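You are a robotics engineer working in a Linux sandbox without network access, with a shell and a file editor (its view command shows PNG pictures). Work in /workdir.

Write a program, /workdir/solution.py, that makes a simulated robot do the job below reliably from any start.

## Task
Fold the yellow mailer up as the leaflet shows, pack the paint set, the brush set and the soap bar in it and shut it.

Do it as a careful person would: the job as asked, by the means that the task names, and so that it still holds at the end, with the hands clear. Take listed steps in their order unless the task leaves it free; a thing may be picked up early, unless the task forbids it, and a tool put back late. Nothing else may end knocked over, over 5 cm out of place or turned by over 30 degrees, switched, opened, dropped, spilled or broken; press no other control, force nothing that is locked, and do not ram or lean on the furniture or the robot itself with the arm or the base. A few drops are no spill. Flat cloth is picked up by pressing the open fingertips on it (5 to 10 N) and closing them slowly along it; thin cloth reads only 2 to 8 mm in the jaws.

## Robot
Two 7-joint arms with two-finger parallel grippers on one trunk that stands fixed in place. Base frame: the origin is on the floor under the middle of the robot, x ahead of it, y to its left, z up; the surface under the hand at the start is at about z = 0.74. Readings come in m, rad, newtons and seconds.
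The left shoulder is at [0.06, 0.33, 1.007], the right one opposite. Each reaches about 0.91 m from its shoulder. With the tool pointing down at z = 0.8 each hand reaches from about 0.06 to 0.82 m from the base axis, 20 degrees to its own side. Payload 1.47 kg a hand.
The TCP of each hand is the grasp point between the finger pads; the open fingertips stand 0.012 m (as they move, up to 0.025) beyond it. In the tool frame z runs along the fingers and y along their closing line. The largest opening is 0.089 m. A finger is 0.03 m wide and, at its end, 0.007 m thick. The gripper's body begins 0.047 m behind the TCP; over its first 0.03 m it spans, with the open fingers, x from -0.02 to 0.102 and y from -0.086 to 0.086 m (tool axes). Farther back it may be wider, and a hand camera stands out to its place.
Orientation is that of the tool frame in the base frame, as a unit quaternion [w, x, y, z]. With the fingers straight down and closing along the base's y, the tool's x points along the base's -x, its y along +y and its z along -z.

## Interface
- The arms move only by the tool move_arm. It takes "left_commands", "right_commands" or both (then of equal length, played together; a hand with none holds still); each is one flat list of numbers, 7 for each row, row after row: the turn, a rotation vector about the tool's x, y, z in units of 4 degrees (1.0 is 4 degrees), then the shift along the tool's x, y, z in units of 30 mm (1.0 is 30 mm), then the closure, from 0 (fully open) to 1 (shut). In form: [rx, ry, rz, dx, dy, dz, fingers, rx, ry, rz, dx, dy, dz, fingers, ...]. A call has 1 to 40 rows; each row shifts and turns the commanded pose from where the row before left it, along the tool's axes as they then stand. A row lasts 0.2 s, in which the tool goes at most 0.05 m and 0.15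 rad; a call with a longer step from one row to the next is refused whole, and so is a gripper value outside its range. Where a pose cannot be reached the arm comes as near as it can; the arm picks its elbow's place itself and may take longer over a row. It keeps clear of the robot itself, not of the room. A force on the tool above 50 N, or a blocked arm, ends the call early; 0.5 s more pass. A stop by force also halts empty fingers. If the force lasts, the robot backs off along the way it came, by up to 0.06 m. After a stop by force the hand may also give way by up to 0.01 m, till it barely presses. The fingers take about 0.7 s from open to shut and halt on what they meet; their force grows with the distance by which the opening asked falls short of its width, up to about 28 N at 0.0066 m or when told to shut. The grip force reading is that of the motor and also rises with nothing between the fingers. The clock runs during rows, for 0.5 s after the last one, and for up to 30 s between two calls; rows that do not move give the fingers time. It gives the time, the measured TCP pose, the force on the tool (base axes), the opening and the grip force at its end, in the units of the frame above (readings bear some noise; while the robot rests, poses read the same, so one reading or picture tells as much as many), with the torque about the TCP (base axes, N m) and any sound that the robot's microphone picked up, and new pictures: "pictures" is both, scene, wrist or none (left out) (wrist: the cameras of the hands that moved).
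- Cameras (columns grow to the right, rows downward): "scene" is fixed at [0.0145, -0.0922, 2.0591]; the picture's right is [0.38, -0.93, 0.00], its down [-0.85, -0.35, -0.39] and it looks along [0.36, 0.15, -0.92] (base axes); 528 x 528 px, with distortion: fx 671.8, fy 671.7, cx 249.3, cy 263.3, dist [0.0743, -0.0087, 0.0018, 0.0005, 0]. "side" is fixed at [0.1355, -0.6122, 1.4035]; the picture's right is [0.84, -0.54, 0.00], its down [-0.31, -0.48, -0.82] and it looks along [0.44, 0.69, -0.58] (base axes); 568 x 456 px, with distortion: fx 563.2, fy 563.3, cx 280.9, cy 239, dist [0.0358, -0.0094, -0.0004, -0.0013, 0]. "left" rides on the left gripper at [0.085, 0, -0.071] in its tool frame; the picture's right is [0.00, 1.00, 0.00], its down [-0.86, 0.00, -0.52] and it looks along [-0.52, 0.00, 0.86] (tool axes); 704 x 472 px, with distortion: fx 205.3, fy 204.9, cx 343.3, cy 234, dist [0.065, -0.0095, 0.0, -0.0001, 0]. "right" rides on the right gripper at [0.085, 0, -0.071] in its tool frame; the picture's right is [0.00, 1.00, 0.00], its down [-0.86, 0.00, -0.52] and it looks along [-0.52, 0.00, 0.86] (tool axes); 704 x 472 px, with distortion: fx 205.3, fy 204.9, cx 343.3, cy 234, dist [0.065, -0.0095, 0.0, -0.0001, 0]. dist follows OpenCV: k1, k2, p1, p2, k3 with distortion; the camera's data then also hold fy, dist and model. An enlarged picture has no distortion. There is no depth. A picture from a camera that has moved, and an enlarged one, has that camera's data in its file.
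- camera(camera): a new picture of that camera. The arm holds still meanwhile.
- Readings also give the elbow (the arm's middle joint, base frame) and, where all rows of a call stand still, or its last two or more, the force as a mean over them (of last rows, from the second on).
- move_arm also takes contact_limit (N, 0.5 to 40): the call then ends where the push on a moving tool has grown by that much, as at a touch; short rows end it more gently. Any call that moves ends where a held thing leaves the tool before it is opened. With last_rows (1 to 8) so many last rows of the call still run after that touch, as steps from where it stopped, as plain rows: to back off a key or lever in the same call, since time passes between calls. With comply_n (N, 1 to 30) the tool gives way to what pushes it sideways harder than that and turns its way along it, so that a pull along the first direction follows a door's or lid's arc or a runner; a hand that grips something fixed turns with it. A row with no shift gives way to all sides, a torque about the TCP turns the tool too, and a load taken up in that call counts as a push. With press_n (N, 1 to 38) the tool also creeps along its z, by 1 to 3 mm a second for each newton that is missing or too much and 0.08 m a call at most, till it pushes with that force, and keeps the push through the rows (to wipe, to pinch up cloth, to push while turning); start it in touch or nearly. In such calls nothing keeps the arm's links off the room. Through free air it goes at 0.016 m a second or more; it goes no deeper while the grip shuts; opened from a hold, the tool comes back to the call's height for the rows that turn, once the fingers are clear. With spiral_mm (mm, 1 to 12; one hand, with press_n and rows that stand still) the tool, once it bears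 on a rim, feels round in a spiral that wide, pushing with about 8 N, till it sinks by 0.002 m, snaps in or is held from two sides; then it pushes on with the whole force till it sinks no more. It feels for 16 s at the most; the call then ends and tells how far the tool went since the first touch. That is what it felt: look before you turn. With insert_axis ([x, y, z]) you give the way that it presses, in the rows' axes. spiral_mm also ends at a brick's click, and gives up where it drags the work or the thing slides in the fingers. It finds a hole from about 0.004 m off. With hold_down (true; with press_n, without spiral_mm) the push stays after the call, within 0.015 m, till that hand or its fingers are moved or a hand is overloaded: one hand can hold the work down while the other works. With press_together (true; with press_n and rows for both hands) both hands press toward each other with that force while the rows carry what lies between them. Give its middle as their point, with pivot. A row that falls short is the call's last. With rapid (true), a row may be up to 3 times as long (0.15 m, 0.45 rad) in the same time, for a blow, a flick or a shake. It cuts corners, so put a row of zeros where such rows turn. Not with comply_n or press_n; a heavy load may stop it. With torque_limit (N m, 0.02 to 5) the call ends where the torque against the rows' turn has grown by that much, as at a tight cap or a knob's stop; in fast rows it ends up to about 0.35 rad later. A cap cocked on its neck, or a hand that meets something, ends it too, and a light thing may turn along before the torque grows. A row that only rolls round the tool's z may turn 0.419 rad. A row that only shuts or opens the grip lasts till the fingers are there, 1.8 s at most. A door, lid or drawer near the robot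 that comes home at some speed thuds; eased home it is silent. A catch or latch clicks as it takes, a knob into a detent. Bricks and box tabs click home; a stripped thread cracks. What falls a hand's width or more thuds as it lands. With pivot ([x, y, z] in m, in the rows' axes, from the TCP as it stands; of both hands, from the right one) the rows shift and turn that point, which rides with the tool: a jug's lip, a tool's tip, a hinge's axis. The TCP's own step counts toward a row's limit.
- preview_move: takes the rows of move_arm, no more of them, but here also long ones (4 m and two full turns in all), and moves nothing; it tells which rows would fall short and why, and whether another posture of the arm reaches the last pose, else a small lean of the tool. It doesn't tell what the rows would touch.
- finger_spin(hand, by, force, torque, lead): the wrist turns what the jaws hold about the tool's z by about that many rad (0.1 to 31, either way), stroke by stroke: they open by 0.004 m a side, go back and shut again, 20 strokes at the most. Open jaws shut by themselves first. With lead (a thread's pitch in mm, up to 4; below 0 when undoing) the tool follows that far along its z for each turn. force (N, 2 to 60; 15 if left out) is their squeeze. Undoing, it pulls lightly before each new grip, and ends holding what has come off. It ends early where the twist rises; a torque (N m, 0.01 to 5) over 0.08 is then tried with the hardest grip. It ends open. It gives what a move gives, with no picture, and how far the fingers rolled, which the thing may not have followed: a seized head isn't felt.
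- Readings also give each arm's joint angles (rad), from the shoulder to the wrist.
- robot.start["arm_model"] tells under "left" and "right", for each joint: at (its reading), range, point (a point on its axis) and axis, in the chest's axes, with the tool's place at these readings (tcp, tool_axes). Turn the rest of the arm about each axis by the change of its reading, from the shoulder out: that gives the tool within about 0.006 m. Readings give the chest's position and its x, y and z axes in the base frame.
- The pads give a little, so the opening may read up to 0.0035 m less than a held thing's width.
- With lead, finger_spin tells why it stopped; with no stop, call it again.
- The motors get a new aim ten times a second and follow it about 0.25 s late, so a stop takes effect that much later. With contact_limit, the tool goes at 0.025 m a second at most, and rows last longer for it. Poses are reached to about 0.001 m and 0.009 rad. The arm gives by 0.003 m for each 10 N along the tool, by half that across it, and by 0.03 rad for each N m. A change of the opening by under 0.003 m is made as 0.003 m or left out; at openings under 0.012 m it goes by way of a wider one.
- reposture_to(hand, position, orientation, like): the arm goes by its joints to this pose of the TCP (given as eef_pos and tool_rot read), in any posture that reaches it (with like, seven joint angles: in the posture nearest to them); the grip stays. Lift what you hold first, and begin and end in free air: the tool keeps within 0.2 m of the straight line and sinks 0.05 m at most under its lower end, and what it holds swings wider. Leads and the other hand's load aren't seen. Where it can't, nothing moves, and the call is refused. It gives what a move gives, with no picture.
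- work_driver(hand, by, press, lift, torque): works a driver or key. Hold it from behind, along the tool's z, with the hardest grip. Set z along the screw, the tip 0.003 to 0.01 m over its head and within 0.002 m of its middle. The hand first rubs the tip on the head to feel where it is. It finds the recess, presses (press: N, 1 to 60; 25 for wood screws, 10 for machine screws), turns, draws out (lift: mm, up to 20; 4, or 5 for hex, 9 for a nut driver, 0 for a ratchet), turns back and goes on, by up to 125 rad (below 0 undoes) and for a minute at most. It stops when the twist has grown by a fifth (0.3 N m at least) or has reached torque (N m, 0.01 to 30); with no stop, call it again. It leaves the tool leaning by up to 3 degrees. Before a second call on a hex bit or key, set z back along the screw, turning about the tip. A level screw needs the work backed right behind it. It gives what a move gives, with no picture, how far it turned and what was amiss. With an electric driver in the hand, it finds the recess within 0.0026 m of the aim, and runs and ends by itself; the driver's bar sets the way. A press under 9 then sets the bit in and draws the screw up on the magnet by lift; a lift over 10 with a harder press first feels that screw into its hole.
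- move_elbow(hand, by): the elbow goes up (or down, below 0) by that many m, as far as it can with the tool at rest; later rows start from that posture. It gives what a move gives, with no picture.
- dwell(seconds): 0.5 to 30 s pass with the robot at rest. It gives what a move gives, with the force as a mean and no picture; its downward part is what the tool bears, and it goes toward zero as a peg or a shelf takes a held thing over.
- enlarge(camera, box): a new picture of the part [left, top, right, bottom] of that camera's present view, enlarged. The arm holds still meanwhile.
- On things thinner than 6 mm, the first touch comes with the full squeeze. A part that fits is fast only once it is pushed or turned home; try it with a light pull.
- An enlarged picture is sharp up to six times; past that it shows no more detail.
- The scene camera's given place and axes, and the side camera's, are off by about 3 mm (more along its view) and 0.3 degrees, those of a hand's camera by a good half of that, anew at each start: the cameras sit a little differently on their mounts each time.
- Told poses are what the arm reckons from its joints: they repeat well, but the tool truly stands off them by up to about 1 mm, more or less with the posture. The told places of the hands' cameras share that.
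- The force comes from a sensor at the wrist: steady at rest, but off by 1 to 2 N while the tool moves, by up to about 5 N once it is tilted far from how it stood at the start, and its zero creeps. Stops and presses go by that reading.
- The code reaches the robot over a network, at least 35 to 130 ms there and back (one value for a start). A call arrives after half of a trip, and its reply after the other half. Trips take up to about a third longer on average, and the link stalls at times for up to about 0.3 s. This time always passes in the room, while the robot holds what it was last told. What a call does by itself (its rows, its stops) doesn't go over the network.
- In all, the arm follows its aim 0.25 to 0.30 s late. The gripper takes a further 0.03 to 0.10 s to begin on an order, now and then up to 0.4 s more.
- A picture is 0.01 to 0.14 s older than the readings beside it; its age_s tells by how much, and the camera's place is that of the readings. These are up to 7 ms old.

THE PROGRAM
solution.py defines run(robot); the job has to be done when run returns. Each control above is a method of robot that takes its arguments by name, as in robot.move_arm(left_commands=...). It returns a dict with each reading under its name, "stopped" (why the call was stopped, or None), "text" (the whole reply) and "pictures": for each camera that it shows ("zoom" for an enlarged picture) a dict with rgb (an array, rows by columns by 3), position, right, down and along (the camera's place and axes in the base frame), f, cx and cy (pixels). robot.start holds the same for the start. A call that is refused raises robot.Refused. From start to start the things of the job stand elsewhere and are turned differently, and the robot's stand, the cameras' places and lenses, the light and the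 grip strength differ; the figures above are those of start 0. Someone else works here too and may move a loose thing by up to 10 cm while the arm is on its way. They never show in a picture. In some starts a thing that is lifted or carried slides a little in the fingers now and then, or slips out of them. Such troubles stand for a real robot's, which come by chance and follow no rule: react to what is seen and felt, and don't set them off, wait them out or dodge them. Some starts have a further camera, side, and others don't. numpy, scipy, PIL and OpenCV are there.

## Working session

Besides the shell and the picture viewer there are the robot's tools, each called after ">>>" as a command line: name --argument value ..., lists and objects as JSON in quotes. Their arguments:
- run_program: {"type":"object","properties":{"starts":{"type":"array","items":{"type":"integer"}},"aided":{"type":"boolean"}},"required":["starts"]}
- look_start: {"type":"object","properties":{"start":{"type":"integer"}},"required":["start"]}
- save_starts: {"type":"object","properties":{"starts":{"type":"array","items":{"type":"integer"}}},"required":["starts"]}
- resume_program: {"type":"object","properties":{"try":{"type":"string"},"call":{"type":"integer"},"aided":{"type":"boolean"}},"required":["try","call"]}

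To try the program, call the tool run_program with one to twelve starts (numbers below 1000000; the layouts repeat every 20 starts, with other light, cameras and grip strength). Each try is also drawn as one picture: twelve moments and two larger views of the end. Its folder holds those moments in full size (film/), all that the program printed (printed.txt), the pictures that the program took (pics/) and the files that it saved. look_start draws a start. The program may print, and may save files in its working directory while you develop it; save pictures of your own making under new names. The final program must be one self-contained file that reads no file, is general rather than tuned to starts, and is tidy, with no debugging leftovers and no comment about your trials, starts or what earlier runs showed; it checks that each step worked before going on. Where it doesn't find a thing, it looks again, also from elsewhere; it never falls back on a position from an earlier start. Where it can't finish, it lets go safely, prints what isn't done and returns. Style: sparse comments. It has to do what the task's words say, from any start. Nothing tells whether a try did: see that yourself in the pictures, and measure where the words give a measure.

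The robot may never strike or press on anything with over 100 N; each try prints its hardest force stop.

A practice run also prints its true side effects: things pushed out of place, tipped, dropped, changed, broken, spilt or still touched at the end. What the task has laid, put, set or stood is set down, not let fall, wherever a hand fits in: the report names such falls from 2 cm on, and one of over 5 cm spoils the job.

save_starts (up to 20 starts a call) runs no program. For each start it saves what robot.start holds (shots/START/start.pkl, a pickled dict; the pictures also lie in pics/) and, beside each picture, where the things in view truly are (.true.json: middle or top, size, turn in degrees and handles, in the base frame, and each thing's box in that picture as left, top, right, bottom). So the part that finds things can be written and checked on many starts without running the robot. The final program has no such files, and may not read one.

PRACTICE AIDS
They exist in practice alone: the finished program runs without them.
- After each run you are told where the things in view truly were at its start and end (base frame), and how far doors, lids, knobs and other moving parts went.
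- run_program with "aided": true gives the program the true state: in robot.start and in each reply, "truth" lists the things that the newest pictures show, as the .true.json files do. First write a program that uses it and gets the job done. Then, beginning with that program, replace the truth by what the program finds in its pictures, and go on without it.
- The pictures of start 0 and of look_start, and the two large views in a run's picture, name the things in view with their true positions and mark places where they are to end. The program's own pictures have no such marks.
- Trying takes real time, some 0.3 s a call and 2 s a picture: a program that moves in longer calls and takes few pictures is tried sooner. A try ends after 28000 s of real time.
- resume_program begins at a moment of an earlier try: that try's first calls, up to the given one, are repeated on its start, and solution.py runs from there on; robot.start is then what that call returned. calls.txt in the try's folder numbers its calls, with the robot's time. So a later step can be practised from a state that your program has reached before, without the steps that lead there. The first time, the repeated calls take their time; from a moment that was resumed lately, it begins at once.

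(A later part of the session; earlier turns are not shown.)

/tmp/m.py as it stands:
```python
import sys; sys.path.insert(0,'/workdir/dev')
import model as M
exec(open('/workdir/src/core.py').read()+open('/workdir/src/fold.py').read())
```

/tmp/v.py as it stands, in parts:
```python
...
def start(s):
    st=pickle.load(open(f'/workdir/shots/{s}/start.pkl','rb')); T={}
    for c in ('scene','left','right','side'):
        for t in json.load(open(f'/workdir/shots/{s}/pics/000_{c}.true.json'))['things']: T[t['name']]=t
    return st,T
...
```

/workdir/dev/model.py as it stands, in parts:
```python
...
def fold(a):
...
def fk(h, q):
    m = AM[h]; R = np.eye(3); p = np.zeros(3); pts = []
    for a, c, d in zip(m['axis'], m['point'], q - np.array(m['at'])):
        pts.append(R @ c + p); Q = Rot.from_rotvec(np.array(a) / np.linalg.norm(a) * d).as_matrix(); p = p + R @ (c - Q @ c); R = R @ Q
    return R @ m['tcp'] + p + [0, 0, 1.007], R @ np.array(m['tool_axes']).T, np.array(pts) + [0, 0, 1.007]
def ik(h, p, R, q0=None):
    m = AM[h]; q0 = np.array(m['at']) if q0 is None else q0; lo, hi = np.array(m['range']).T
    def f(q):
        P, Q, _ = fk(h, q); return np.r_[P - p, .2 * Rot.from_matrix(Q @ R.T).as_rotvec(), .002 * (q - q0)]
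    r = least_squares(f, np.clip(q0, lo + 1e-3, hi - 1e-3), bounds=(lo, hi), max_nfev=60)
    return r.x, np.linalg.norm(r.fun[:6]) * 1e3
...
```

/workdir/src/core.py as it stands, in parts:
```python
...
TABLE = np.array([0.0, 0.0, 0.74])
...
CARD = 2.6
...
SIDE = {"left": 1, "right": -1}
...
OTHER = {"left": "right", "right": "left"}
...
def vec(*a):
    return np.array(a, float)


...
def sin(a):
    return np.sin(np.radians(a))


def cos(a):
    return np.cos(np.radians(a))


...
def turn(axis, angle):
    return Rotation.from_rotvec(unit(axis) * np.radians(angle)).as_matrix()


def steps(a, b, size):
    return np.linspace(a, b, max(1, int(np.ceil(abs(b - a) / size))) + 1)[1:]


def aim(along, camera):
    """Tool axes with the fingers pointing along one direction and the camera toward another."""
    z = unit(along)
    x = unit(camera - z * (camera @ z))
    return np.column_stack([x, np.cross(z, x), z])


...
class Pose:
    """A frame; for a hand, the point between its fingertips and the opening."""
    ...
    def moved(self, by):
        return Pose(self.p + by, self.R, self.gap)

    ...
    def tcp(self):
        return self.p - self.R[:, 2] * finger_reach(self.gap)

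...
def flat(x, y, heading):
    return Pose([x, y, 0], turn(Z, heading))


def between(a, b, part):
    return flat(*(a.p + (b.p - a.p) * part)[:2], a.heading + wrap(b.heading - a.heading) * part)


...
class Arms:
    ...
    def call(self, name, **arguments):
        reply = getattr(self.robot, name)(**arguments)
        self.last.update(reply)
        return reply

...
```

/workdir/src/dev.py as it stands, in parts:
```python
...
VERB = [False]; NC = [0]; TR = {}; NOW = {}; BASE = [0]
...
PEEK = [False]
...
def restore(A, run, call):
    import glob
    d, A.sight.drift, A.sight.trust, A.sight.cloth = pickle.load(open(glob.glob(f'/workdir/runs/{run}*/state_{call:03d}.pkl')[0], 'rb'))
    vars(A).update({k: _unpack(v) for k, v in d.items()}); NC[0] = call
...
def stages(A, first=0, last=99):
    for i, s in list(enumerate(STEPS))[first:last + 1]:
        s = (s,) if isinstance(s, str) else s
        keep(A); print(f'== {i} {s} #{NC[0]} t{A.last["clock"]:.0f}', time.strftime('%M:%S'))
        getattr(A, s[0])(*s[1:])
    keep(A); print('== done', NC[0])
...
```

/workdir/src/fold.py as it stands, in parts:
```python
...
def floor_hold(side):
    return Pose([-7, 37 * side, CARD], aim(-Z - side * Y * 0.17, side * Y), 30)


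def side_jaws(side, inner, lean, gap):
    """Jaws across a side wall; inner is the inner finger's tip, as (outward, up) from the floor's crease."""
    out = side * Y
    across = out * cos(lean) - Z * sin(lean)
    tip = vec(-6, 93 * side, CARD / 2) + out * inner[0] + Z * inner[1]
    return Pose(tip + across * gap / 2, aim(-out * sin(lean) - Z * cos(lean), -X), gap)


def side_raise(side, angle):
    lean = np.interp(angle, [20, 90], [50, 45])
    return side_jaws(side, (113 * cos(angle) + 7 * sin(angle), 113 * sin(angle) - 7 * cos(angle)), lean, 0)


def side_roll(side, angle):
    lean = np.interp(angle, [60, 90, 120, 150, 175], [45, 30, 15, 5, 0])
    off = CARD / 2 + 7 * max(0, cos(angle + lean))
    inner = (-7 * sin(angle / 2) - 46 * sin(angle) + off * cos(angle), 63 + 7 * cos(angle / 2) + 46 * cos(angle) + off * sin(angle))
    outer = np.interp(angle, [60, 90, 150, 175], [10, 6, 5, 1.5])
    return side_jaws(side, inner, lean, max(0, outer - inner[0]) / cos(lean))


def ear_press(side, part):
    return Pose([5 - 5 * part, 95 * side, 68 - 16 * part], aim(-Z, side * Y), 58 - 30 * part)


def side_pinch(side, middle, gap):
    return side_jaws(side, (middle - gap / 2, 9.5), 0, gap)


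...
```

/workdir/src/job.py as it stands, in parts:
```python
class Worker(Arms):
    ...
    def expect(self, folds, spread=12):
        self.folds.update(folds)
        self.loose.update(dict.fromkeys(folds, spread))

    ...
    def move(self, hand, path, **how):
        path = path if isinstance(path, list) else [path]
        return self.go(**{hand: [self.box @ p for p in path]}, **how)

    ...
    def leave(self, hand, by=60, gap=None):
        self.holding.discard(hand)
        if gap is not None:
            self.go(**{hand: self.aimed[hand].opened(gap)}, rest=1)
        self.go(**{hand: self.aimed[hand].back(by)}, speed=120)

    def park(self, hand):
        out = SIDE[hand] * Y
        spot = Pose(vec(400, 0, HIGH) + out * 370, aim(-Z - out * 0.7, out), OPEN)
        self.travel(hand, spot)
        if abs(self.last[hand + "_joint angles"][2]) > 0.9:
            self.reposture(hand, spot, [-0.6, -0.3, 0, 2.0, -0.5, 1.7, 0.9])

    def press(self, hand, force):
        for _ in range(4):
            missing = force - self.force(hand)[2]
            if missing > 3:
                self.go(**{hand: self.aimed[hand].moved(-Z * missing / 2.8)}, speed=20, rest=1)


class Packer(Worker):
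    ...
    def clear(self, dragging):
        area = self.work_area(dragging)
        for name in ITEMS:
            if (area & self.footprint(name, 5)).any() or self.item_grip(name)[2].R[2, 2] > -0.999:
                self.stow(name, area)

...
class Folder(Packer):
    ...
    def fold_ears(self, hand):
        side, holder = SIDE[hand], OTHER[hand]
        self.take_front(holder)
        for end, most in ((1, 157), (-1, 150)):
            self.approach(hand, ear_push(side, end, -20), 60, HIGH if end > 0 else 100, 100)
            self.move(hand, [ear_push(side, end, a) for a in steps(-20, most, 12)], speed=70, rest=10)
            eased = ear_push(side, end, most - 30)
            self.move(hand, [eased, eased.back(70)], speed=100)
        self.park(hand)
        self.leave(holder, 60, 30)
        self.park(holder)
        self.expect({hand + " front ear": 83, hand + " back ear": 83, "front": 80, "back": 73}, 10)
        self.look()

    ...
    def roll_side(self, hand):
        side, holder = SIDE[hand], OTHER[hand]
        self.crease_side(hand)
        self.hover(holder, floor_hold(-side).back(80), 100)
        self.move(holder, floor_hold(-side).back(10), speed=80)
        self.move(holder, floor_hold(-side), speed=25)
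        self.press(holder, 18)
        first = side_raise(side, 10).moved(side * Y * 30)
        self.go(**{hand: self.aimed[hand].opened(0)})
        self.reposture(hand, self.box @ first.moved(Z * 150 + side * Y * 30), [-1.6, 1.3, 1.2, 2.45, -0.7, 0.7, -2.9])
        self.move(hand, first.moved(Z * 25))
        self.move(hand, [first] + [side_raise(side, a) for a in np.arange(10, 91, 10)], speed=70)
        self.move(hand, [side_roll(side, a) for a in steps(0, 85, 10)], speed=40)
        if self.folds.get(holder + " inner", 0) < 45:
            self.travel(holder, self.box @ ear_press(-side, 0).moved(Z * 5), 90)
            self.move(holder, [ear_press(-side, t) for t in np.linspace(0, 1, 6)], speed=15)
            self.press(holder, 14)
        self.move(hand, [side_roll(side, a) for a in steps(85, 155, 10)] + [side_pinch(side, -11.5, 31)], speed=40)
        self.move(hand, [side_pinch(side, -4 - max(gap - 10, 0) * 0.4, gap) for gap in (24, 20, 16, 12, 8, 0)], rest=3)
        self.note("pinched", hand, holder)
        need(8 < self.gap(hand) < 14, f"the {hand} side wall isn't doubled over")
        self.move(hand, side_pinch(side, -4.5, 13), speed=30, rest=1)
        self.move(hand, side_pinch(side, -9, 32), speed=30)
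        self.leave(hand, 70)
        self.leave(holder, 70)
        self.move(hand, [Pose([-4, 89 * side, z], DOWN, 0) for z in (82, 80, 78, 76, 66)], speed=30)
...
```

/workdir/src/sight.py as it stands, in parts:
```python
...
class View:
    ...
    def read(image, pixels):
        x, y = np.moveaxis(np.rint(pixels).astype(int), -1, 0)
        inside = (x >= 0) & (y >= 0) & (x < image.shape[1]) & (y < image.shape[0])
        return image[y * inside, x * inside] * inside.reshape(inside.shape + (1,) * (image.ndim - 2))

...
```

>>> resume_program --try "038_start0" --call 189 --aided true

```text
start 0: the program ran to its end; ended at 405 s after 22 calls; force stops 0; side effects: none; picture: runs/039_start0/film.png
truly, at the start (base frame, m): yellow mailer middle [0.45, 0.025, 0.741], turned -92.0 degrees; paint set middle [0.398, 0.343, 0.749], turned -175.0 degrees; yellow mailer inside top [0.454, 0.025, 0.743], turned -92.0 degrees; brush set middle [0.649, -0.24, 0.748], turned -14.0 degrees; soap bar middle [0.6, 0.2, 0.749], turned 167.0 degrees; yellow mailer left wall top middle [0.454, 0.185, 0.741], turned to 0.0 degrees (shut 90.0, open 0.0); yellow mailer left inner wall middle [0.455, 0.219, 0.741], turned to 0.0 degrees (shut 90.0, open 0.0); yellow mailer left outer wall middle [0.453, 0.15, 0.741], turned to 0.0 degrees (shut 90.0, open 0.0); yellow mailer left front ear middle [0.361, 0.145, 0.741], turned to -0.0 degrees (shut 90.0, open 0.0); yellow mailer right front ear middle [0.354, -0.09, 0.741], turned to -0.0 degrees (shut 90.0, open 0.0); yellow mailer right outer wall middle [0.446, -0.1, 0.741], turned to 0.0 degrees (shut 90.0, open 0.0); yellow mailer right wall top middle [0.445, -0.135, 0.741], turned to 0.0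 degrees (shut 90.0, open 0.0); yellow mailer right inner wall middle [0.444, -0.169, 0.741], turned to 0.0 degrees (shut 90.0, open 0.0); yellow mailer left back ear middle [0.545, 0.14, 0.741], turned to 0.0 degrees (shut 90.0, open 0.0); yellow mailer front wall middle [0.357, 0.028, 0.741], turned to 0.0 degrees (shut 90.0, open 0.0); yellow mailer right back ear middle [0.538, -0.095, 0.741], turned to 0.0 degrees (shut 90.0, open 0.0)
truly, at the end (base frame, m): yellow mailer middle [0.472, 0.0, 0.741], turned -90.0 degrees; paint set middle [0.354, 0.41, 0.749], turned 180.0 degrees; yellow mailer inside top [0.476, 0.0, 0.743], turned -90.0 degrees; brush set middle [0.471, -0.41, 0.748], turned -180.0 degrees; soap bar middle [0.471, 0.45, 0.749], turned -180.0 degrees; yellow mailer right front ear middle [0.432, -0.094, 0.776], turned to 82.7 degrees (shut 90.0, open 0.0); yellow mailer right inner wall middle [0.472, -0.102, 0.807], turned to 63.7 degrees (shut 90.0, open 0.0); yellow mailer front wall middle [0.404, -0.001, 0.772], turned to 79.5 degrees (shut 90.0, open 0.0); yellow mailer right wall top middle [0.472, -0.132, 0.794], turned to 47.0 degrees (shut 90.0, open 0.0); yellow mailer right outer wall middle [0.472, -0.113, 0.766], turned to 51.5 degrees (shut 90.0, open 0.0); yellow mailer right back ear middle [0.513, -0.093, 0.777], turned to 83.7 degrees (shut 90.0, open 0.0); yellow mailer right lid wing middle [0.56, -0.105, 0.863], turned to 0.3 degrees (shut 90.0, open 0.0); yellow mailer lid middle [0.559, 0.0, 0.862], turned to -1.0 degrees (shut 90.0, open 0.0); yellow mailer back wall middle [0.539, 0.0, 0.773], turned to 78.4 degrees (shut 90.0, open 0.0); yellow mailer left front ear middle [0.431, 0.093, 0.776], turned to 82.0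 degrees (shut 90.0, open 0.0); yellow mailer left back ear middle [0.512, 0.093, 0.777], turned to 83.3 degrees (shut 90.0, open 0.0)
truly, parts that move: yellow mailer left wall top turns from 90 (shut) to 0 (open) degrees: 0 at the start, 0 to 0 on the way, -0 at the end; yellow mailer left inner wall turns from 90 (shut) to 0 (open) degrees: 0 at the start, 0 to 0 on the way, -0 at the end; yellow mailer left outer wall turns from 90 (shut) to 0 (open) degrees: 0 at the start, 0 to 0.2 on the way, 0.2 at the end; yellow mailer left front ear turns from 90 (shut) to 0 (open) degrees: -0 at the start, -0 to 84.1 on the way, 82 at the end; yellow mailer right front ear turns from 90 (shut) to 0 (open) degrees: -0 at the start, -0 to 99.5 on the way, 82.7 at the end; yellow mailer right outer wall turns from 90 (shut) to 0 (open) degrees: 0 at the start, 0 to 91.6 on the way, 51.5 at the end; yellow mailer right wall top turns from 90 (shut) to 0 (open) degrees: 0 at the start, 0 to 99.1 on the way, 47 at the end; yellow mailer right inner wall turns from 90 (shut) to 0 (open) degrees: 0 at the start, 0 to 110.4 on the way, 63.7 at the end
 #193 t376 r [466.4 -84.5  69. ] e[-0.2  4.6 11.8] a0.7 F[-3.8  1.3 20.2] g0.0 
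   seated #196 r [ -4.3 -81.5  68. ] g0.0 F[-4.8  3.3 30.4]
  look #204 0.82 [472.   -0.1   0.7] err [-0.  -0.1  0.7]  lbe:83/87 lfe:82 rfe:83/90 ri:64/90 ro:52/90 rt:47/90
== 7 ('roll_side', 'left') #204 t397 15:21
  look #208 0.10 [472.   -0.1   0.7] err [-0.  -0.1  0.7]  back:78 front:80/89 lbe:83/87 lfe:82 rbe:84/90 rfe:83/90 ri:64/90 ro:52/90 rt:47/90
TROUBLE #208 the mailer isn't seen as it should be [-0.  -0.3 -0.4  2.2  0.4  1.5  1. ] [ 0.3 -0.   0.3  2.5  0.3  0.6  1.9]
back:78 front:80 lbe:83 lfe:82 rbe:84 rfe:83 ri:64 ro:52 rt:47
```

```bash
cd /workdir; cat dev/model.py; python3 - <<'E'
import pickle
st=pickle.load(open('/workdir/shots/0/start.pkl','rb'))
for h in ('left','right'): print([j['range'] for j in st['arm_model'][h]['joints']] if 'joints' in st['arm_model'][h] else st['arm_model'][h])
E
```

```text
import pickle, numpy as np, cv2
from scipy.spatial.transform import Rotation as Rot
from scipy.optimize import least_squares
exec(open('/workdir/dev/lib.py').read())
def rect(u0, u1, v0, v1): return [(u0, v0), (u1, v0), (u1, v1), (u0, v1)]
def blank():
    P = {'floor': (None, None, None, rect(-61.5, 61.5, -93, 93)),
         'front': ('floor', -61.5, (-1, 0), rect(-124.5, -61.5, -90.5, 90.5)),
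         'back': ('floor', 61.5, (1, 0), rect(61.5, 124.5, -90.5, 90.5)),
         'lid': ('back', 124.5, (1, 0), rect(124.5, 244, -82.7, 82.7)),
         'tuck': ('lid', 244, (1, 0), [(244, -77.2), (281, -77.2), (295, -71.3), (301, -57.2), (301, 57.2), (295, 71.3), (281, 77.2), (244, 77.2)])}
    ear = [(65, 90.3), (122, 90.3), (120, 122), (106.5, 147), (65, 147)]
    wing = [(128, 82.7), (238, 82.7), (218.5, 135.5), (178, 135.5), (160, 121), (141, 107), (130.5, 92)]
    for n, k in (('L', 1), ('R', -1)):
        m = lambda q, j=1: [(j * u, k * v) for u, v in q]
        P['fear' + n] = ('front', 90.3 * k, (0, k), m(ear, -1)); P['bear' + n] = ('back', 90.3 * k, (0, k), m(ear))
        P['outer' + n] = ('floor', 93 * k, (0, k), m(rect(-62.8, 62.8, 93, 156)))
        P['top' + n] = ('outer' + n, 156 * k, (0, k), m(rect(-60, 60, 156, 163)))
        P['inner' + n] = ('top' + n, 163 * k, (0, k), m([(-58.5, 163), (58.5, 163), (55.5, 225), (-55.5, 225)]))
        P['wing' + n] = ('lid', 82.7 * k, (0, k), m(wing))
    return P
BL = blank()
def fold(a):
    T = {}; out = {}
    for n, (par, at, o, poly) in BL.items():
        M = np.eye(4)
        if par:
            o = np.array([*o, 0.]); h = np.abs(o) * at + [0, 0, 1.3]; R = Rot.from_rotvec(np.cross(o, [0, 0, 1]) * np.radians(a.get(n, 0))).as_matrix()
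            M[:3, :3] = R; M[:3, 3] = h - R @ h; M = T[par] @ M
        T[n] = M; out[n] = np.array([(u, v, 1.3) for u, v in poly]) @ M[:3, :3].T + M[:3, 3]
    return T, out
def samples(step=3):
    S = {}
    for n, (_, _, _, poly) in BL.items():
        q = np.array(poly, 'f4'); lo, hi = q.min(0), q.max(0)
        G = [(u, v) for u in np.arange(lo[0], hi[0], step) for v in np.arange(lo[1], hi[1], step) if cv2.pointPolygonTest(q, (float(u), float(v)), False) >= 0]
        for p0, p1 in zip(q, np.roll(q, -1, 0)): G += [tuple(p0 + (p1 - p0) * t) for t in np.linspace(0, 1, int(np.linalg.norm(p1 - p0) / 2) + 2)]
        S[n] = np.array([(u, v, 1.3) for u, v in G])
    return S
SM = samples()
def gripper(gap):
    """boxes in the frame of the midpoint between the tips (mm)"""
    t = tipz(1 - gap / 88.7); h = gap / 2; B = {}
    for k in (1, -1):
        y = lambda a, b: sorted((k * a, k * b))
        B[f'pad{k}'] = (-16, 16, *y(h, h + 7), -40, 0); B[f'rib{k}'] = (-8, 8, *y(h + 7, h + 14), -44, -8)
        B[f'link{k}'] = (-16, 16, *y(h, (h + 14 + 52 + h * .77) / 2), -61, -44); B[f'knuck{k}'] = (-20, 20, *y(min(h, 20), 52 + h * .77), -70 - t - 15, -61)
    B['body'] = (-27, 27, -52, 52, -t - 100, -t - 47); B['body2'] = (-38, 38, -45, 45, -t - 160, -t - 100)
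    B['wrist'] = (-48, 48, -48, 48, -t - 280, -t - 160)
    B['cam'] = (75, 107, -16, 16, -t - 100, -t - 66); B['stalk'] = (35, 95, -12, 12, -t - 130, -t - 95); B['box'] = (-60, -35, -25, 25, -t - 122, -t - 82)
    return B
def corners(b): return np.array([(x, y, z) for x in b[0:2] for y in b[2:4] for z in b[4:6]])
def sdist(b, Q):
    lo = np.array(b[0::2]); hi = np.array(b[1::2]); d = np.maximum(lo - Q, Q - hi)
    return np.linalg.norm(np.maximum(d, 0), axis=1) + np.minimum(d.max(1), 0)
def clear(tip, R, gap, a, M=np.eye(4), lim=12, skip=()):
    """clearances of gripper parts from panels and table; tip in mm, M moves the mailer"""
    T, _ = fold(a); res = []
    for g, b in gripper(gap).items():
        z = (corners(b) @ R.T + tip)[:, 2].min()
        res.append((z, g, 'table'))
        for n, S in SM.items():
            W = M @ T[n]; res.append((sdist(b, (S @ W[:3, :3].T + W[:3, 3] - tip) @ R).min() - 1.3, g, n))
    return ' '.join(f'{g}/{n}:{d:.0f}' for d, g, n in sorted(res) if d < lim and not any(g.startswith(s) for s in skip))
def between(t1, R1, g1, t2, R2, g2):
    best = (1e9,)
    for n2, b2 in gripper(g2).items():
        Q = np.stack(np.meshgrid(*[np.linspace(b2[2 * i], b2[2 * i + 1], 6) for i in range(3)]), -1).reshape(-1, 3) @ R2.T + t2
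        for n1, b1 in gripper(g1).items(): best = min(best, (round(sdist(b1, (Q - t1) @ R1).min()), n1, n2))
    return best
AM = pickle.load(open('/workdir/shots/0/start.pkl', 'rb'))['arm_model']
def fk(h, q):
    m = AM[h]; R = np.eye(3); p = np.zeros(3); pts = []
    for a, c, d in zip(m['axis'], m['point'], q - np.array(m['at'])):
        pts.append(R @ c + p); Q = Rot.from_rotvec(np.array(a) / np.linalg.norm(a) * d).as_matrix(); p = p + R @ (c - Q @ c); R = R @ Q
    return R @ m['tcp'] + p + [0, 0, 1.007], R @ np.array(m['tool_axes']).T, np.array(pts) + [0, 0, 1.007]
def ik(h, p, R, q0=None):
    m = AM[h]; q0 = np.array(m['at']) if q0 is None else q0; lo, hi = np.array(m['range']).T
    def f(q):
        P, Q, _ = fk(h, q); return np.r_[P - p, .2 * Rot.from_matrix(Q @ R.T).as_rotvec(), .002 * (q - q0)]
    r = least_squares(f, np.clip(q0, lo + 1e-3, hi - 1e-3), bounds=(lo, hi), max_nfev=60)
    return r.x, np.linalg.norm(r.fun[:6]) * 1e3
def hom(R=np.eye(3), about=(0, 0, 0), shift=(0, 0, 0)):
    M = np.eye(4); M[:3, :3] = R; M[:3, 3] = np.array(about) - R @ about + shift; return M
{'at': [0.66445, -0.34715, -0.2625, 2.09422, -0.09006, 1.38492, -2.70805], 'range': [[-3.05433, 3.05433], [-2.02458, 2.05949], [-3.05433, 3.05433], [-0.05236, 3.15905], [-3.05433, 3.05433], [-1.65806, 3.10669], [-3.05433, 3.05433]], 'point': [[0.06, 0.33, 0.0], [0.06, 0.33, 0.0], [-0.0185, 0.3915, 0.2755], [0.0274, 0.3728, 0.2928], [0.3488, 0.2317, 0.3051], [0.3488, 0.2317, 0.3051], [0.4177, 0.1998, 0.2081]], 'axis': [[0.0, 0.0, -1.0], [0.6167, 0.7872, 0.0], [0.2679, -0.2099, -0.9403], [0.4034, 0.9107, -0.0883], [-0.8917, 0.413, 0.1854], [0.4202, 0.9074, 0.0], [0.0005, -0.0003, 1.0]], 'slides': [False, False, False, False, False, False, False], 'tcp': [0.4176, 0.1998, 0.0583], 'tool_axes':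 [[-1.0, 0.0001, 0.0005], [0.0001, 1.0, 0.0003], [-0.0005, 0.0003, -1.0]]}
{'at': [0.84055, -0.32655, -0.19391, 2.04692, -0.06213, 1.41494, -2.47505], 'range': [[-3.05433, 3.05433], [-2.02458, 2.05949], [-3.05433, 3.05433], [-0.05236, 3.15905], [-3.05433, 3.05433], [-1.65806, 3.10669], [-3.05433, 3.05433]], 'point': [[0.06, -0.33, 0.0], [0.06, -0.33, 0.0], [-0.0027, -0.4, 0.2775], [0.0374, -0.3704, 0.294], [0.3157, -0.1577, 0.3176], [0.3157, -0.1577, 0.3176], [0.3755, -0.1106, 0.2207]], 'axis': [[0.0, 0.0, 1.0], [-0.745, 0.667, 0.0], [-0.214, -0.239, 0.9471], [-0.6094, 0.7905, 0.0618], [0.7766, 0.6108, -0.1543], [-0.6181, 0.7861, 0.0004], [0.0005, 0.0009, -1.0]], 'slides': [False, False, False, False, False, False, False], 'tcp': [0.3756, -0.1105, 0.0709], 'tool_axes': [[-1.0, 0.0001, -0.0005], [0.0001, 1.0, 0.0009], [0.0005, 0.0009, -1.0]]}
```

```bash
cd /workdir && ./mk <<'E'
def side_palm(side, middle, gap, z, tilt=35, u=20):
    return Pose([u, (93 + middle) * side, z], turn(-Y, tilt) @ aim(-Z, -X), gap)
def trial(A):
    restore(A,'038_start0',177); PEEK[0]=True
    self=A; hand='right'; side, holder = SIDE[hand], OTHER[hand]
    self.move(hand, [side_palm(side,-11.5,31,26,12,0), side_palm(side, -11.5, 31, 24)], speed=40)
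    print(np.array(A.last[hand+'_joint angles']))
    self.note('tilted', hand, holder)
    VERB[0]=True
    print(self.move(hand, side_palm(side, -11.5, 31, 9), speed=25, options={'contact_limit':8}))
    VERB[0]=False
    self.note('touch', hand, holder)
    A.call('camera',camera='side')
E
```

```text
(no output)
```

>>> resume_program --try "038_start0" --call 177 --aided true

```text
start 0: the program ran to its end; ended at 367 s after 7 calls; force stops 0; side effects: kit box left front ear is still touched; kit box left back ear is still touched; kit box right side is still touched; kit box right roll is still touched; kit box right inner is still touched; kit box left dust is still touched; picture: runs/040_start0/film.png
truly, at the start (base frame, m): yellow mailer middle [0.45, 0.025, 0.741], turned -92.0 degrees; paint set middle [0.398, 0.343, 0.749], turned -175.0 degrees; yellow mailer inside top [0.454, 0.025, 0.743], turned -92.0 degrees; brush set middle [0.649, -0.24, 0.748], turned -14.0 degrees; soap bar middle [0.6, 0.2, 0.749], turned 167.0 degrees; yellow mailer left wall top middle [0.454, 0.185, 0.741], turned to 0.0 degrees (shut 90.0, open 0.0); yellow mailer left inner wall middle [0.455, 0.219, 0.741], turned to 0.0 degrees (shut 90.0, open 0.0); yellow mailer left outer wall middle [0.453, 0.15, 0.741], turned to 0.0 degrees (shut 90.0, open 0.0); yellow mailer left front ear middle [0.361, 0.145, 0.741], turned to -0.0 degrees (shut 90.0, open 0.0); yellow mailer right front ear middle [0.354, -0.09, 0.741], turned to -0.0 degrees (shut 90.0, open 0.0); yellow mailer right outer wall middle [0.446, -0.1, 0.741], turned to 0.0 degrees (shut 90.0, open 0.0); yellow mailer right wall top middle [0.445, -0.135, 0.741], turned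 to 0.0 degrees (shut 90.0, open 0.0); yellow mailer right inner wall middle [0.444, -0.169, 0.741], turned to 0.0 degrees (shut 90.0, open 0.0); yellow mailer left back ear middle [0.545, 0.14, 0.741], turned to 0.0 degrees (shut 90.0, open 0.0); yellow mailer front wall middle [0.357, 0.028, 0.741], turned to 0.0 degrees (shut 90.0, open 0.0); yellow mailer right back ear middle [0.538, -0.095, 0.741], turned to 0.0 degrees (shut 90.0, open 0.0)
truly, at the end (base frame, m): yellow mailer middle [0.478, -0.003, 0.741], turned -87.0 degrees; paint set middle [0.354, 0.41, 0.749], turned 180.0 degrees; yellow mailer inside top [0.482, -0.003, 0.743], turned -87.0 degrees; brush set middle [0.471, -0.41, 0.748], turned -180.0 degrees; soap bar middle [0.471, 0.45, 0.749], turned -180.0 degrees; yellow mailer right inner wall middle [0.482, -0.077, 0.775], turned to 58.2 degrees (shut 90.0, open 0.0); yellow mailer right outer wall middle [0.483, -0.096, 0.773], turned to 90.4 degrees (shut 90.0, open 0.0); yellow mailer right wall top middle [0.483, -0.093, 0.804], turned to 98.4 degrees (shut 90.0, open 0.0); yellow mailer right front ear middle [0.449, -0.095, 0.771], turned to 90.0 degrees (shut 90.0, open 0.0); yellow mailer right back ear middle [0.516, -0.092, 0.771], turned to 90.0 degrees (shut 90.0, open 0.0); yellow mailer left back ear middle [0.507, 0.091, 0.771], turned to 82.8 degrees (shut 90.0, open 0.0); yellow mailer left front ear middle [0.44, 0.089, 0.771], turned to 79.9 degrees (shut 90.0, open 0.0); yellow mailer left outer wall middle [0.472, 0.121, 0.742], turned to 0.1 degrees (shut 90.0, open 0.0); yellow mailer left lid wing middle [0.537, 0.105, 0.865], turned to -2.0 degrees (shut 90.0, open 0.0); yellow mailer left wall top middle [0.47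, 0.156, 0.742], turned to -0.0 degrees (shut 90.0, open 0.0); yellow mailer front wall middle [0.417, -0.006, 0.773], turned to 91.2 degrees (shut 90.0, open 0.0)
truly, parts that move: yellow mailer left wall top turns from 90 (shut) to 0 (open) degrees: 0 at the start, 0 to 0 on the way, -0 at the end; yellow mailer left inner wall turns from 90 (shut) to 0 (open) degrees: 0 at the start, 0 to 0 on the way, 0 at the end; yellow mailer left outer wall turns from 90 (shut) to 0 (open) degrees: 0 at the start, 0 to 0.2 on the way, 0.1 at the end; yellow mailer left front ear turns from 90 (shut) to 0 (open) degrees: -0 at the start, -0 to 83.5 on the way, 79.9 at the end; yellow mailer right front ear turns from 90 (shut) to 0 (open) degrees: -0 at the start, -0 to 99.5 on the way, 90 at the end; yellow mailer right outer wall turns from 90 (shut) to 0 (open) degrees: 0 at the start, 0 to 91.6 on the way, 90.4 at the end; yellow mailer right wall top turns from 90 (shut) to 0 (open) degrees: 0 at the start, 0 to 99.1 on the way, 98.4 at the end; yellow mailer right inner wall turns from 90 (shut) to 0 (open) degrees: 0 at the start, 0 to 58.4 on the way, 58.2 at the end
[-0.7  1.   1.4  2.4 -2.   1.2 -1.2]
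   tilted #180 r [ 19.5 -83.1  24.3] g30.9 F[-2.1 -2.1  2. ] l [ 2.9 93.5 45.9] g27.9 F[-1.   0.1  9.1] [477.  -4.   3.] front:91.2 lbe:82.7 lfe:80.2 lw:-2.1 rbe:90.0 rfe:90.0 ri:56.9 ro:90.4 rt:99.0 
 #181 t366 r [490.6 -83.2  23.1] e[ 0.2 -1.3 14.1] a0.3 F[-1.1 -2.1  0.8] g30.9 stopped in row 3 (right hand): the force on the tool changed by as much as was asked; the commanded pose now l
stopped in row 3 (right hand): the force on the tool changed by as much as was asked; the commanded pose now lies on the row's line, as far along as the tool got
   touch #183 r [ 20.1 -82.9  23.1] g30.9 F[-1.1 -2.1  0.8] l [ 3.3 93.6 46.8] g27.5 F[-0.9  0.6  2.5] [478.  -3.   3.] front:91.2 lbe:82.8 lfe:79.9 rbe:90.0 rfe:90.0 ri:58.3 ro:90.4 rt:98.4
```

```bash
cd /workdir && python3 - <<'E'
s=open('src/fold.py').read()
old=s[s.index('def side_jaws'):s.index('def side_raise')]
new='''def side_jaws(side, inner, lean, gap):
    """Jaws across a side wall; inner is the inner finger's lowest corner, as (outward, up) from the floor's crease.

    The hand is tilted toward the robot, so that its palm comes down on the wall before the fingers reach the floor."""
    out = side * Y
    across, along = out * cos(lean) - Z * sin(lean), -out * sin(lean) - Z * cos(lean)
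    corner = vec(12, 93 * side, CARD / 2) + out * inner[0] + Z * inner[1]
    return Pose(corner + across * gap / 2 - along * 16 * sin(28), aim(along * cos(28) + X * sin(28), -X), gap)


'''
s=s.replace(old,new)
open('src/fold.py','w').write(s)
E
cat > /tmp/t.py <<'E'
exec(open('/tmp/m.py').read())
np.set_printoptions(precision=2,suppress=True,linewidth=200)
for hand in ('right','left'):
  side=SIDE[hand]
  for bx in (470,521):
    box=flat(bx,0,0)
    first=side_raise(side,10).moved(side*Y*30)
    path=[first.moved(Z*150+side*Y*30),first]+[side_raise(side,a) for a in (10,50,90)]+[side_roll(side,a) for a in (30,60,90,120,155)]+[side_pinch(side,-4,0)]
    for name,q in (('park',np.array([0.1,-0.3,-0.5,2.3,0.4,1.4,2.6])),('wrap',np.array([-1.0,1.1,1.3,2.45,-1.5,1.0,-2.0]))):
        print(hand,bx,name)
        for i,p in enumerate(path):
            w=box@p; q,e=M.ik(hand,w.tcp()/1e3+TABLE,w.R,q)
            if i in (0,1,4,7,10): print('  ',i,q,round(e,1), M.fk(hand,q)[2][3])
side=-1
for a,p in [(dict(outerR=max(a,27)),side_raise(side,a)) for a in (10,30,60,90)]+[(dict(outerR=90,topR=a*.6,innerR=a*.4),side_roll(side,a)) for a in (0,30,60,90,120,155)]+[(dict(outerR=90,topR=90,innerR=90),side_pinch(side,-4,10))]:
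    a.update(front=80,back=75,fearR=85,bearR=85,fearL=83,bearL=83)
    print(M.clear(p.p,p.R,p.gap,a,lim=20,skip=('pad','rib')), '| holder', [M.between(p.p,p.R,p.gap,h.p,h.R,h.gap) for h in (floor_hold(1),ear_press(1,1))])
E
python3 /tmp/t.py
```

```text
right 470 park
   0 [ 0.2  -0.26 -0.43  2.65  1.29  0.81  2.14] 0.1 [ 0.04 -0.36  1.3 ]
   1 [ 0.2   0.28 -0.35  2.59  1.83  0.95  1.57] 0.0 [ 0.19 -0.32  1.28]
   4 [ 0.47 -0.07 -0.07  2.58  1.99  0.44  1.89] 0.0 [ 0.09 -0.32  1.3 ]
   7 [ 0.63  0.19 -0.04  2.36  2.36  0.15  1.55] 0.0 [ 0.15 -0.27  1.28]
   10 [ 1.05  0.49 -0.26  2.09  2.35 -0.34  1.57] 0.0 [ 0.16 -0.18  1.24]
right 470 wrap
   0 [-1.99  1.66  1.58  2.66 -1.24  0.74 -2.39] 0.0 [-0.01 -0.62  0.98]
   1 [-1.92  1.78  1.08  2.57 -1.72  0.57 -2.4 ] 0.0 [ 0.01 -0.61  0.92]
   4 [-1.47  1.83  1.47  2.64 -2.02  0.88 -1.71] 0.0 [ 0.14 -0.61  0.93]
   7 [-1.2   1.76  1.47  2.56 -2.19  1.11 -1.56] 0.0 [ 0.21 -0.58  0.95]
   10 [-0.83  1.51  1.54  2.44 -2.05  1.53 -1.5 ] 0.0 [ 0.3  -0.51  1.02]
right 521 park
   0 [ 0.21 -0.08 -0.41  2.48  1.36  0.86  2.13] 0.1 [ 0.09 -0.35  1.3 ]
   1 [ 0.19  0.38 -0.33  2.43  1.82  0.95  1.65] 0.0 [ 0.21 -0.32  1.26]
   4 [ 0.45  0.07 -0.11  2.43  1.89  0.48  1.96] 0.0 [ 0.13 -0.3   1.3 ]
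   7 [ 0.61  0.29 -0.06  2.25  2.11  0.17  1.77] 0.0 [ 0.17 -0.26  1.27]
   10 [ 0.58  0.57  0.2   1.96  2.05 -0.48  1.69] 0.0 [ 0.22 -0.21  1.23]
right 521 wrap
   0 [-1.8   1.64  1.58  2.49 -1.25  0.71 -2.37] 0.0 [ 0.04 -0.63  0.99]
   1 [-1.73  1.77  1.16  2.41 -1.66  0.53 -2.38] 0.0 [ 0.06 -0.62  0.93]
   4 [-1.34  1.72  1.5   2.46 -1.94  0.77 -1.73] 0.0 [ 0.18 -0.6   0.96]
   7 [-1.1   1.65  1.47  2.39 -2.11  0.98 -1.59] 0.0 [ 0.24 -0.57  0.98]
   10 [-0.78  1.4   1.49  2.28 -1.99  1.38 -1.56] 0.0 [ 0.3  -0.5   1.05]
left 470 park
   0 [ 0.2  -0.26 -0.43  2.65  1.29  0.81  2.14] 0.1 [0.04 0.36 1.3 ]
   1 [ 0.2   0.28 -0.35  2.59  1.83  0.95  1.57] 0.0 [0.19 0.32 1.28]
   4 [ 0.47 -0.07 -0.07  2.58  1.99  0.44  1.89] 0.0 [0.09 0.32 1.3 ]
   7 [ 0.63  0.19 -0.04  2.36  2.36  0.15  1.55] 0.0 [0.15 0.27 1.28]
   10 [ 1.05  0.49 -0.26  2.09  2.35 -0.34  1.57] 0.0 [0.16 0.18 1.24]
left 470 wrap
   0 [-1.99  1.66  1.58  2.66 -1.24  0.74 -2.39] 0.0 [-0.01  0.62  0.98]
   1 [-1.92  1.78  1.08  2.57 -1.72  0.57 -2.41] 0.0 [0.01 0.61 0.92]
   4 [-1.47  1.83  1.47  2.64 -2.02  0.88 -1.71] 0.0 [0.14 0.61 0.93]
   7 [-1.2   1.76  1.47  2.56 -2.19  1.11 -1.56] 0.0 [0.21 0.58 0.95]
   10 [-0.83  1.51  1.54  2.44 -2.05  1.53 -1.5 ] 0.0 [0.3  0.51 1.02]
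left 521 park
   0 [ 0.21 -0.08 -0.41  2.48  1.36  0.86  2.13] 0.1 [0.09 0.35 1.3 ]
   1 [ 0.19  0.38 -0.33  2.43  1.82  0.95  1.65] 0.0 [0.21 0.32 1.26]
   4 [ 0.45  0.07 -0.11  2.43  1.89  0.48  1.96] 0.0 [0.13 0.3  1.3 ]
   7 [ 0.61  0.29 -0.06  2.25  2.11  0.17  1.77] 0.0 [0.17 0.26 1.27]
   10 [ 0.58  0.57  0.2   1.96  2.05 -0.48  1.69] 0.0 [0.22 0.21 1.23]
left 521 wrap
   0 [-1.8   1.64  1.58  2.49 -1.25  0.71 -2.37] 0.0 [0.04 0.63 0.99]
   1 [-1.73  1.77  1.16  2.41 -1.66  0.53 -2.38] 0.0 [0.06 0.62 0.93]
   4 [-1.34  1.72  1.5   2.46 -1.94  0.77 -1.73] 0.0 [0.18 0.6  0.96]
   7 [-1.1   1.65  1.47  2.39 -2.11  0.98 -1.59] 0.0 [0.24 0.57 0.98]
   10 [-0.78  1.4   1.49  2.28 -1.99  1.38 -1.56] 0.0 [0.3  0.5  1.05]
link1/innerR:3 knuck-1/table:8 body/table:11 link-1/table:14 knuck1/innerR:16 | holder [(210, 'knuck1', 'box'), (257, 'knuck1', 'box')]
link1/innerR:18 link-1/innerR:18 | holder [(195, 'pad1', 'box'), (237, 'knuck1', 'box')]
 | holder [(148, 'pad1', 'box'), (194, 'knuck1', 'box')]
 | holder [(91, 'pad1', 'box'), (135, 'knuck1', 'box')]
 | holder [(90, 'pad1', 'box'), (134, 'pad1', 'box')]
 | holder [(62, 'pad1', 'box'), (108, 'rib1', 'box')]
 | holder [(44, 'rib1', 'box'), (92, 'knuck1', 'box')]
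 | holder [(28, 'knuck1', 'box'), (68, 'knuck1', 'box')]
link-1/outerR:15 link-1/topR:15 link-1/fearR:16 | holder [(14, 'knuck1', 'box'), (62, 'knuck1', 'box')]
link-1/fearR:5 link-1/outerR:6 link-1/topR:6 knuck-1/topR:11 knuck-1/outerR:11 knuck-1/fearR:12 link-1/innerR:13 link1/innerR:15 body/outerR:15 body/topR:15 body/fearR:16 body/innerR:16 link1/topR:16 knuck-1/innerR:17 knuck1/topR:20 knuck1/innerR:20 | holder [(19, 'knuck1', 'box'), (63, 'knuck1', 'box')]
link-1/fearR:-2 knuck-1/outerR:-0 link-1/outerR:-0 knuck-1/topR:-0 link-1/topR:-0 knuck-1/fearR:-0 knuck1/topR:1 link1/topR:1 link1/innerR:1 knuck1/innerR:1 body/topR:4 body/outerR:4 body/innerR:4 body/fearR:4 knuck-1/innerR:7 link-1/innerR:7 knuck1/outerR:8 link1/outerR:8 knuck1/fearR:8 link1/fearR:9 link-1/bearR:13 link1/bearR:17 | holder [(29, 'knuck1', 'box'), (74, 'body', 'box')]
```

```bash
cd /workdir && python3 - <<'E'
s=open('src/fold.py').read()
s=s.replace('''def side_pinch(side, middle, gap):
    return side_jaws(side, (middle - gap / 2, 9.5), 0, gap)
''','''def side_pinch(side, gap, height):
    return side_jaws(side, (min(-3.5 - gap / 2, 2.5 - gap), height), 0, gap)
''')
open('src/fold.py','w').write(s)
s=open('src/job.py').read()
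a=s.index('        self.move(hand, [side_roll(side, a) for a in steps(85, 155, 10)]'); b=s.index('        self.park(holder)\n        self.park(hand)\n        self.expect({f"{hand} {part}"')
s=s[:a]+'''        self.move(hand, [side_roll(side, a) for a in steps(85, 155, 10)] + [side_pinch(side, 29, 12), side_pinch(side, 22, 10)], speed=40)
        self.note("low", hand, holder)
        self.move(hand, side_pinch(side, 22, 4), speed=20, rest=1)
        self.note("palm", hand, holder)
        self.move(hand, [side_pinch(side, gap, 2) for gap in (18, 14, 10, 6)], rest=3)
        self.note("pinched", hand, holder)
        self.move(hand, side_pinch(side, 16, 2), rest=1)
        self.note("eased", hand, holder)
        self.press(hand, 32)
        self.note("seated", hand)
        self.move(hand, side_pinch(side, 30, 12).moved(side * Y * 7))
        self.leave(hand, 90)
        self.leave(holder, 70)
'''+s[b:]
s=s.replace('[-1.6, 1.3, 1.2, 2.45, -0.7, 0.7, -2.9]','[-1.6, 1.3, 1.3, 2.5, -1.2, 0.75, -2.4]')
open('src/job.py','w').write(s)
E
./mk <<'E'
def trial(A):
    restore(A,'036_start0',136); PEEK[0]=True
    stages(A,6,7)
E
```

```text
(no output)
```

>>> resume_program --try "036_start0" --call 136 --aided true

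```text
start 0: the program ran to its end; ended at 397 s after 65 calls; force stops 0; side effects: none; picture: runs/041_start0/film.png
truly, at the start (base frame, m): yellow mailer middle [0.45, 0.025, 0.741], turned -92.0 degrees; paint set middle [0.398, 0.343, 0.749], turned -175.0 degrees; yellow mailer inside top [0.454, 0.025, 0.743], turned -92.0 degrees; brush set middle [0.649, -0.24, 0.748], turned -14.0 degrees; soap bar middle [0.6, 0.2, 0.749], turned 167.0 degrees; yellow mailer left wall top middle [0.454, 0.185, 0.741], turned to 0.0 degrees (shut 90.0, open 0.0); yellow mailer left inner wall middle [0.455, 0.219, 0.741], turned to 0.0 degrees (shut 90.0, open 0.0); yellow mailer left outer wall middle [0.453, 0.15, 0.741], turned to 0.0 degrees (shut 90.0, open 0.0); yellow mailer left front ear middle [0.361, 0.145, 0.741], turned to -0.0 degrees (shut 90.0, open 0.0); yellow mailer right front ear middle [0.354, -0.09, 0.741], turned to -0.0 degrees (shut 90.0, open 0.0); yellow mailer right outer wall middle [0.446, -0.1, 0.741], turned to 0.0 degrees (shut 90.0, open 0.0); yellow mailer right wall top middle [0.445, -0.135, 0.741], turned to 0.0 degrees (shut 90.0, open 0.0); yellow mailer right inner wall middle [0.444, -0.169, 0.741], turned to 0.0 degrees (shut 90.0, open 0.0); yellow mailer left back ear middle [0.545, 0.14, 0.741], turned to 0.0 degrees (shut 90.0, open 0.0); yellow mailer front wall middle [0.357, 0.028, 0.741], turned to 0.0 degrees (shut 90.0, open 0.0); yellow mailer right back ear middle [0.538, -0.095, 0.741], turned to 0.0 degrees (shut 90.0, open 0.0)
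truly, at the end (base frame, m): yellow mailer middle [0.469, -0.002, 0.741], turned -91.0 degrees; paint set middle [0.354, 0.41, 0.749], turned 180.0 degrees; yellow mailer inside top [0.473, -0.002, 0.743], turned -91.0 degrees; brush set middle [0.471, -0.41, 0.748], turned -180.0 degrees; soap bar middle [0.471, 0.45, 0.749], turned -180.0 degrees; yellow mailer right front ear middle [0.428, -0.095, 0.776], turned to 82.7 degrees (shut 90.0, open 0.0); yellow mailer right inner wall middle [0.468, -0.107, 0.813], turned to 45.3 degrees (shut 90.0, open 0.0); yellow mailer front wall middle [0.402, -0.001, 0.772], turned to 79.6 degrees (shut 90.0, open 0.0); yellow mailer right wall top middle [0.467, -0.134, 0.794], turned to 53.6 degrees (shut 90.0, open 0.0); yellow mailer right outer wall middle [0.467, -0.116, 0.766], turned to 51.1 degrees (shut 90.0, open 0.0); yellow mailer right back ear middle [0.509, -0.096, 0.777], turned to 83.7 degrees (shut 90.0, open 0.0); yellow mailer right lid wing middle [0.555, -0.109, 0.863], turned to 0.3 degrees (shut 90.0, open 0.0); yellow mailer lid middle [0.556, -0.004, 0.862], turned to -1.0 degrees (shut 90.0, open 0.0); yellow mailer back wall middle [0.537, -0.003, 0.773], turned to 78.3 degrees (shut 90.0, open 0.0); yellow mailer left front ear middle [0.43, 0.093, 0.776], turned to 79.7 degrees (shut 90.0, open 0.0); yellow mailer left back ear middle [0.511, 0.091, 0.777], turned to 82.3 degrees (shut 90.0, open 0.0)
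truly, parts that move: yellow mailer left wall top turns from 90 (shut) to 0 (open) degrees: 0 at the start, 0 to 0 on the way, -0 at the end; yellow mailer left inner wall turns from 90 (shut) to 0 (open) degrees: 0 at the start, 0 to 0 on the way, -0 at the end; yellow mailer left outer wall turns from 90 (shut) to 0 (open) degrees: 0 at the start, 0 to 0.9 on the way, 0.7 at the end; yellow mailer left front ear turns from 90 (shut) to 0 (open) degrees: -0 at the start, -0 to 82.9 on the way, 79.7 at the end; yellow mailer right front ear turns from 90 (shut) to 0 (open) degrees: -0 at the start, -0 to 103.7 on the way, 82.7 at the end; yellow mailer right outer wall turns from 90 (shut) to 0 (open) degrees: 0 at the start, 0 to 93 on the way, 51.1 at the end; yellow mailer right wall top turns from 90 (shut) to 0 (open) degrees: 0 at the start, 0 to 97.2 on the way, 53.6 at the end; yellow mailer right inner wall turns from 90 (shut) to 0 (open) degrees: 0 at the start, 0 to 81.5 on the way, 45.3 at the end
== 6 ('roll_side', 'right') #136 t310 19:34
  look #140 0.91 [470.    0.6   0.1] err [-1.   0.6  0.1]  back:72 front:80 lbe:83/87 lfe:82 rbe:84 rfe:83
  look #152 0.88 [470.8  -0.1  -0. ] err [-0.2  0.9 -0. ]  back:71 front:80 lbe:83/87 lfe:82 rbe:83 rfe:82
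   low #171 r [ 12.2 -83.6  23. ] g25.5 F[-1.5 -0.2  8.5] l [ 3.  93.9 46.7] g28.6 F[-1.  -0.1  9. ] [472.  -1.   0.] back:90.9 front:91.2 lbe:84.4 lfe:82.7 rbe:89.5 rfe:89.5 ri:64.1 ro:89.1 rt:97.2 
   palm #174 r [ 12.2 -83.6  23. ] g25.2 F[-5.  -3.9 19. ] l [ 2.6 93.8 46.6] g28.6 F[-0.9 -0.1  8.7] [472.  -1.   0.] back:91.0 front:91.1 lbe:84.4 lfe:82.7 rbe:89.5 rfe:89.5 ri:65.0 ro:89.3 rt:96.3 
 #175 t366 r [483.1 -85.3  23.3] e[ 0.   3.9 12.6] a1.2 F[-2.6  0.9 22.5] g22.4 
   pinched #177 r [ 12.3 -85.2  23.3] g22.4 F[-2.6  0.9 22.5] l [ 2.5 93.9 46.5] g28.6 F[-1.2  0.   8.8] [472.  -1.   0.] back:91.1 front:91.1 lbe:84.4 lfe:82.6 rbe:89.5 rfe:89.5 ri:77.5 ro:89.0 rt:87.6 
 #178 t367 r [483.2 -85.3  23.3] e[ 0.2  2.  12.3] a0.9 F[-4.  -3.1 23.5] g22.1 
   eased #180 r [ 12.4 -85.2  23.3] g22.1 F[-4.  -3.1 23.5] l [ 2.5 93.9 46.5] g28.6 F[-1.1 -0.1  8.7] [472.  -1.   0.] back:91.1 front:91.1 lbe:84.4 lfe:82.6 rbe:89.5 rfe:89.5 ri:79.4 ro:89.4 rt:86.0 
   seated #184 r [ 12.5 -85.1  22.2] g22.4 F[-5.3 -4.2 29.2] [472.  -1.   0.] back:91.1 front:91.1 lbe:84.4 lfe:82.6 rbe:89.6 rfe:89.6 ri:81.5 ro:89.8 rt:84.0 
  look #194 0.80 [469.2  -2.   -0.7] err [ 0.2 -0.   0.3]  lfe:80/84 rbe:84/90 rfe:83/90 ri:45/90 ro:51/90 rt:54/90
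== 7 ('roll_side', 'left') #194 t390 21:39
  look #198 0.12 [469.2  -2.   -0.7] err [ 0.2 -0.   0.3]  back:78 front:80/89 lbe:82/87 lfe:80/84 rbe:84/90 rfe:83/90 ri:45/90 ro:51/90 rt:54/90
TROUBLE #198 the mailer isn't seen as it should be [-0.  -0.3 -0.4  2.3  0.4  1.4  1. ] [ 0.3 -0.   0.3  2.5  0.3  0.6  2. ]
back:78 front:80 lbe:82 lfe:80 rbe:84 rfe:83 ri:45 ro:51 rt:54
```

```bash
cd /workdir; ls runs/040*/pics/*.png runs/041*/pics/*.png | tr '\n' ' '; python3 - <<'E'
from PIL import Image
import glob
a=Image.open(sorted(glob.glob('runs/040*/pics/*side.png'))[-1]).convert('RGB')
r=sorted(glob.glob('runs/041*/pics/*right.png'))
print(r)
b=Image.open(r[5]).convert('RGB')
W=Image.new('RGB',(1500,700)); W.paste(a.crop((140,80,440,380)).resize((700,700),Image.LANCZOS),(0,0)); W.paste(b.crop((150,120,550,470)).resize((800,700),Image.LANCZOS),(700,0)); W.save('/tmp/a.png')
E
```

```text
runs/040_start0/pics/214_right.png runs/040_start0/pics/216_scene.png runs/040_start0/pics/217_right.png runs/040_start0/pics/219_scene.png runs/040_start0/pics/220_right.png runs/040_start0/pics/221_side.png runs/041_start0/pics/168_right.png runs/041_start0/pics/170_scene.png runs/041_start0/pics/171_left.png runs/041_start0/pics/172_right.png runs/041_start0/pics/182_scene.png runs/041_start0/pics/183_left.png runs/041_start0/pics/184_right.png runs/041_start0/pics/203_scene.png runs/041_start0/pics/204_right.png runs/041_start0/pics/206_scene.png runs/041_start0/pics/207_right.png runs/041_start0/pics/209_scene.png runs/041_start0/pics/210_right.png runs/041_start0/pics/212_scene.png runs/041_start0/pics/213_right.png runs/041_start0/pics/216_scene.png runs/041_start0/pics/217_right.png runs/041_start0/pics/226_scene.png runs/041_start0/pics/227_left.png runs/041_start0/pics/228_right.png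 runs/041_start0/pics/230_scene.png runs/041_start0/pics/231_left.png runs/041_start0/pics/232_right.png runs/041_start0/pics/233_scene.png runs/041_start0/pics/234_left.png runs/041_start0/pics/235_right.png ['runs/041_start0/pics/168_right.png', 'runs/041_start0/pics/172_right.png', 'runs/041_start0/pics/184_right.png', 'runs/041_start0/pics/204_right.png', 'runs/041_start0/pics/207_right.png', 'runs/041_start0/pics/210_right.png', 'runs/041_start0/pics/213_right.png', 'runs/041_start0/pics/217_right.png', 'runs/041_start0/pics/228_right.png', 'runs/041_start0/pics/232_right.png', 'runs/041_start0/pics/235_right.png']
```

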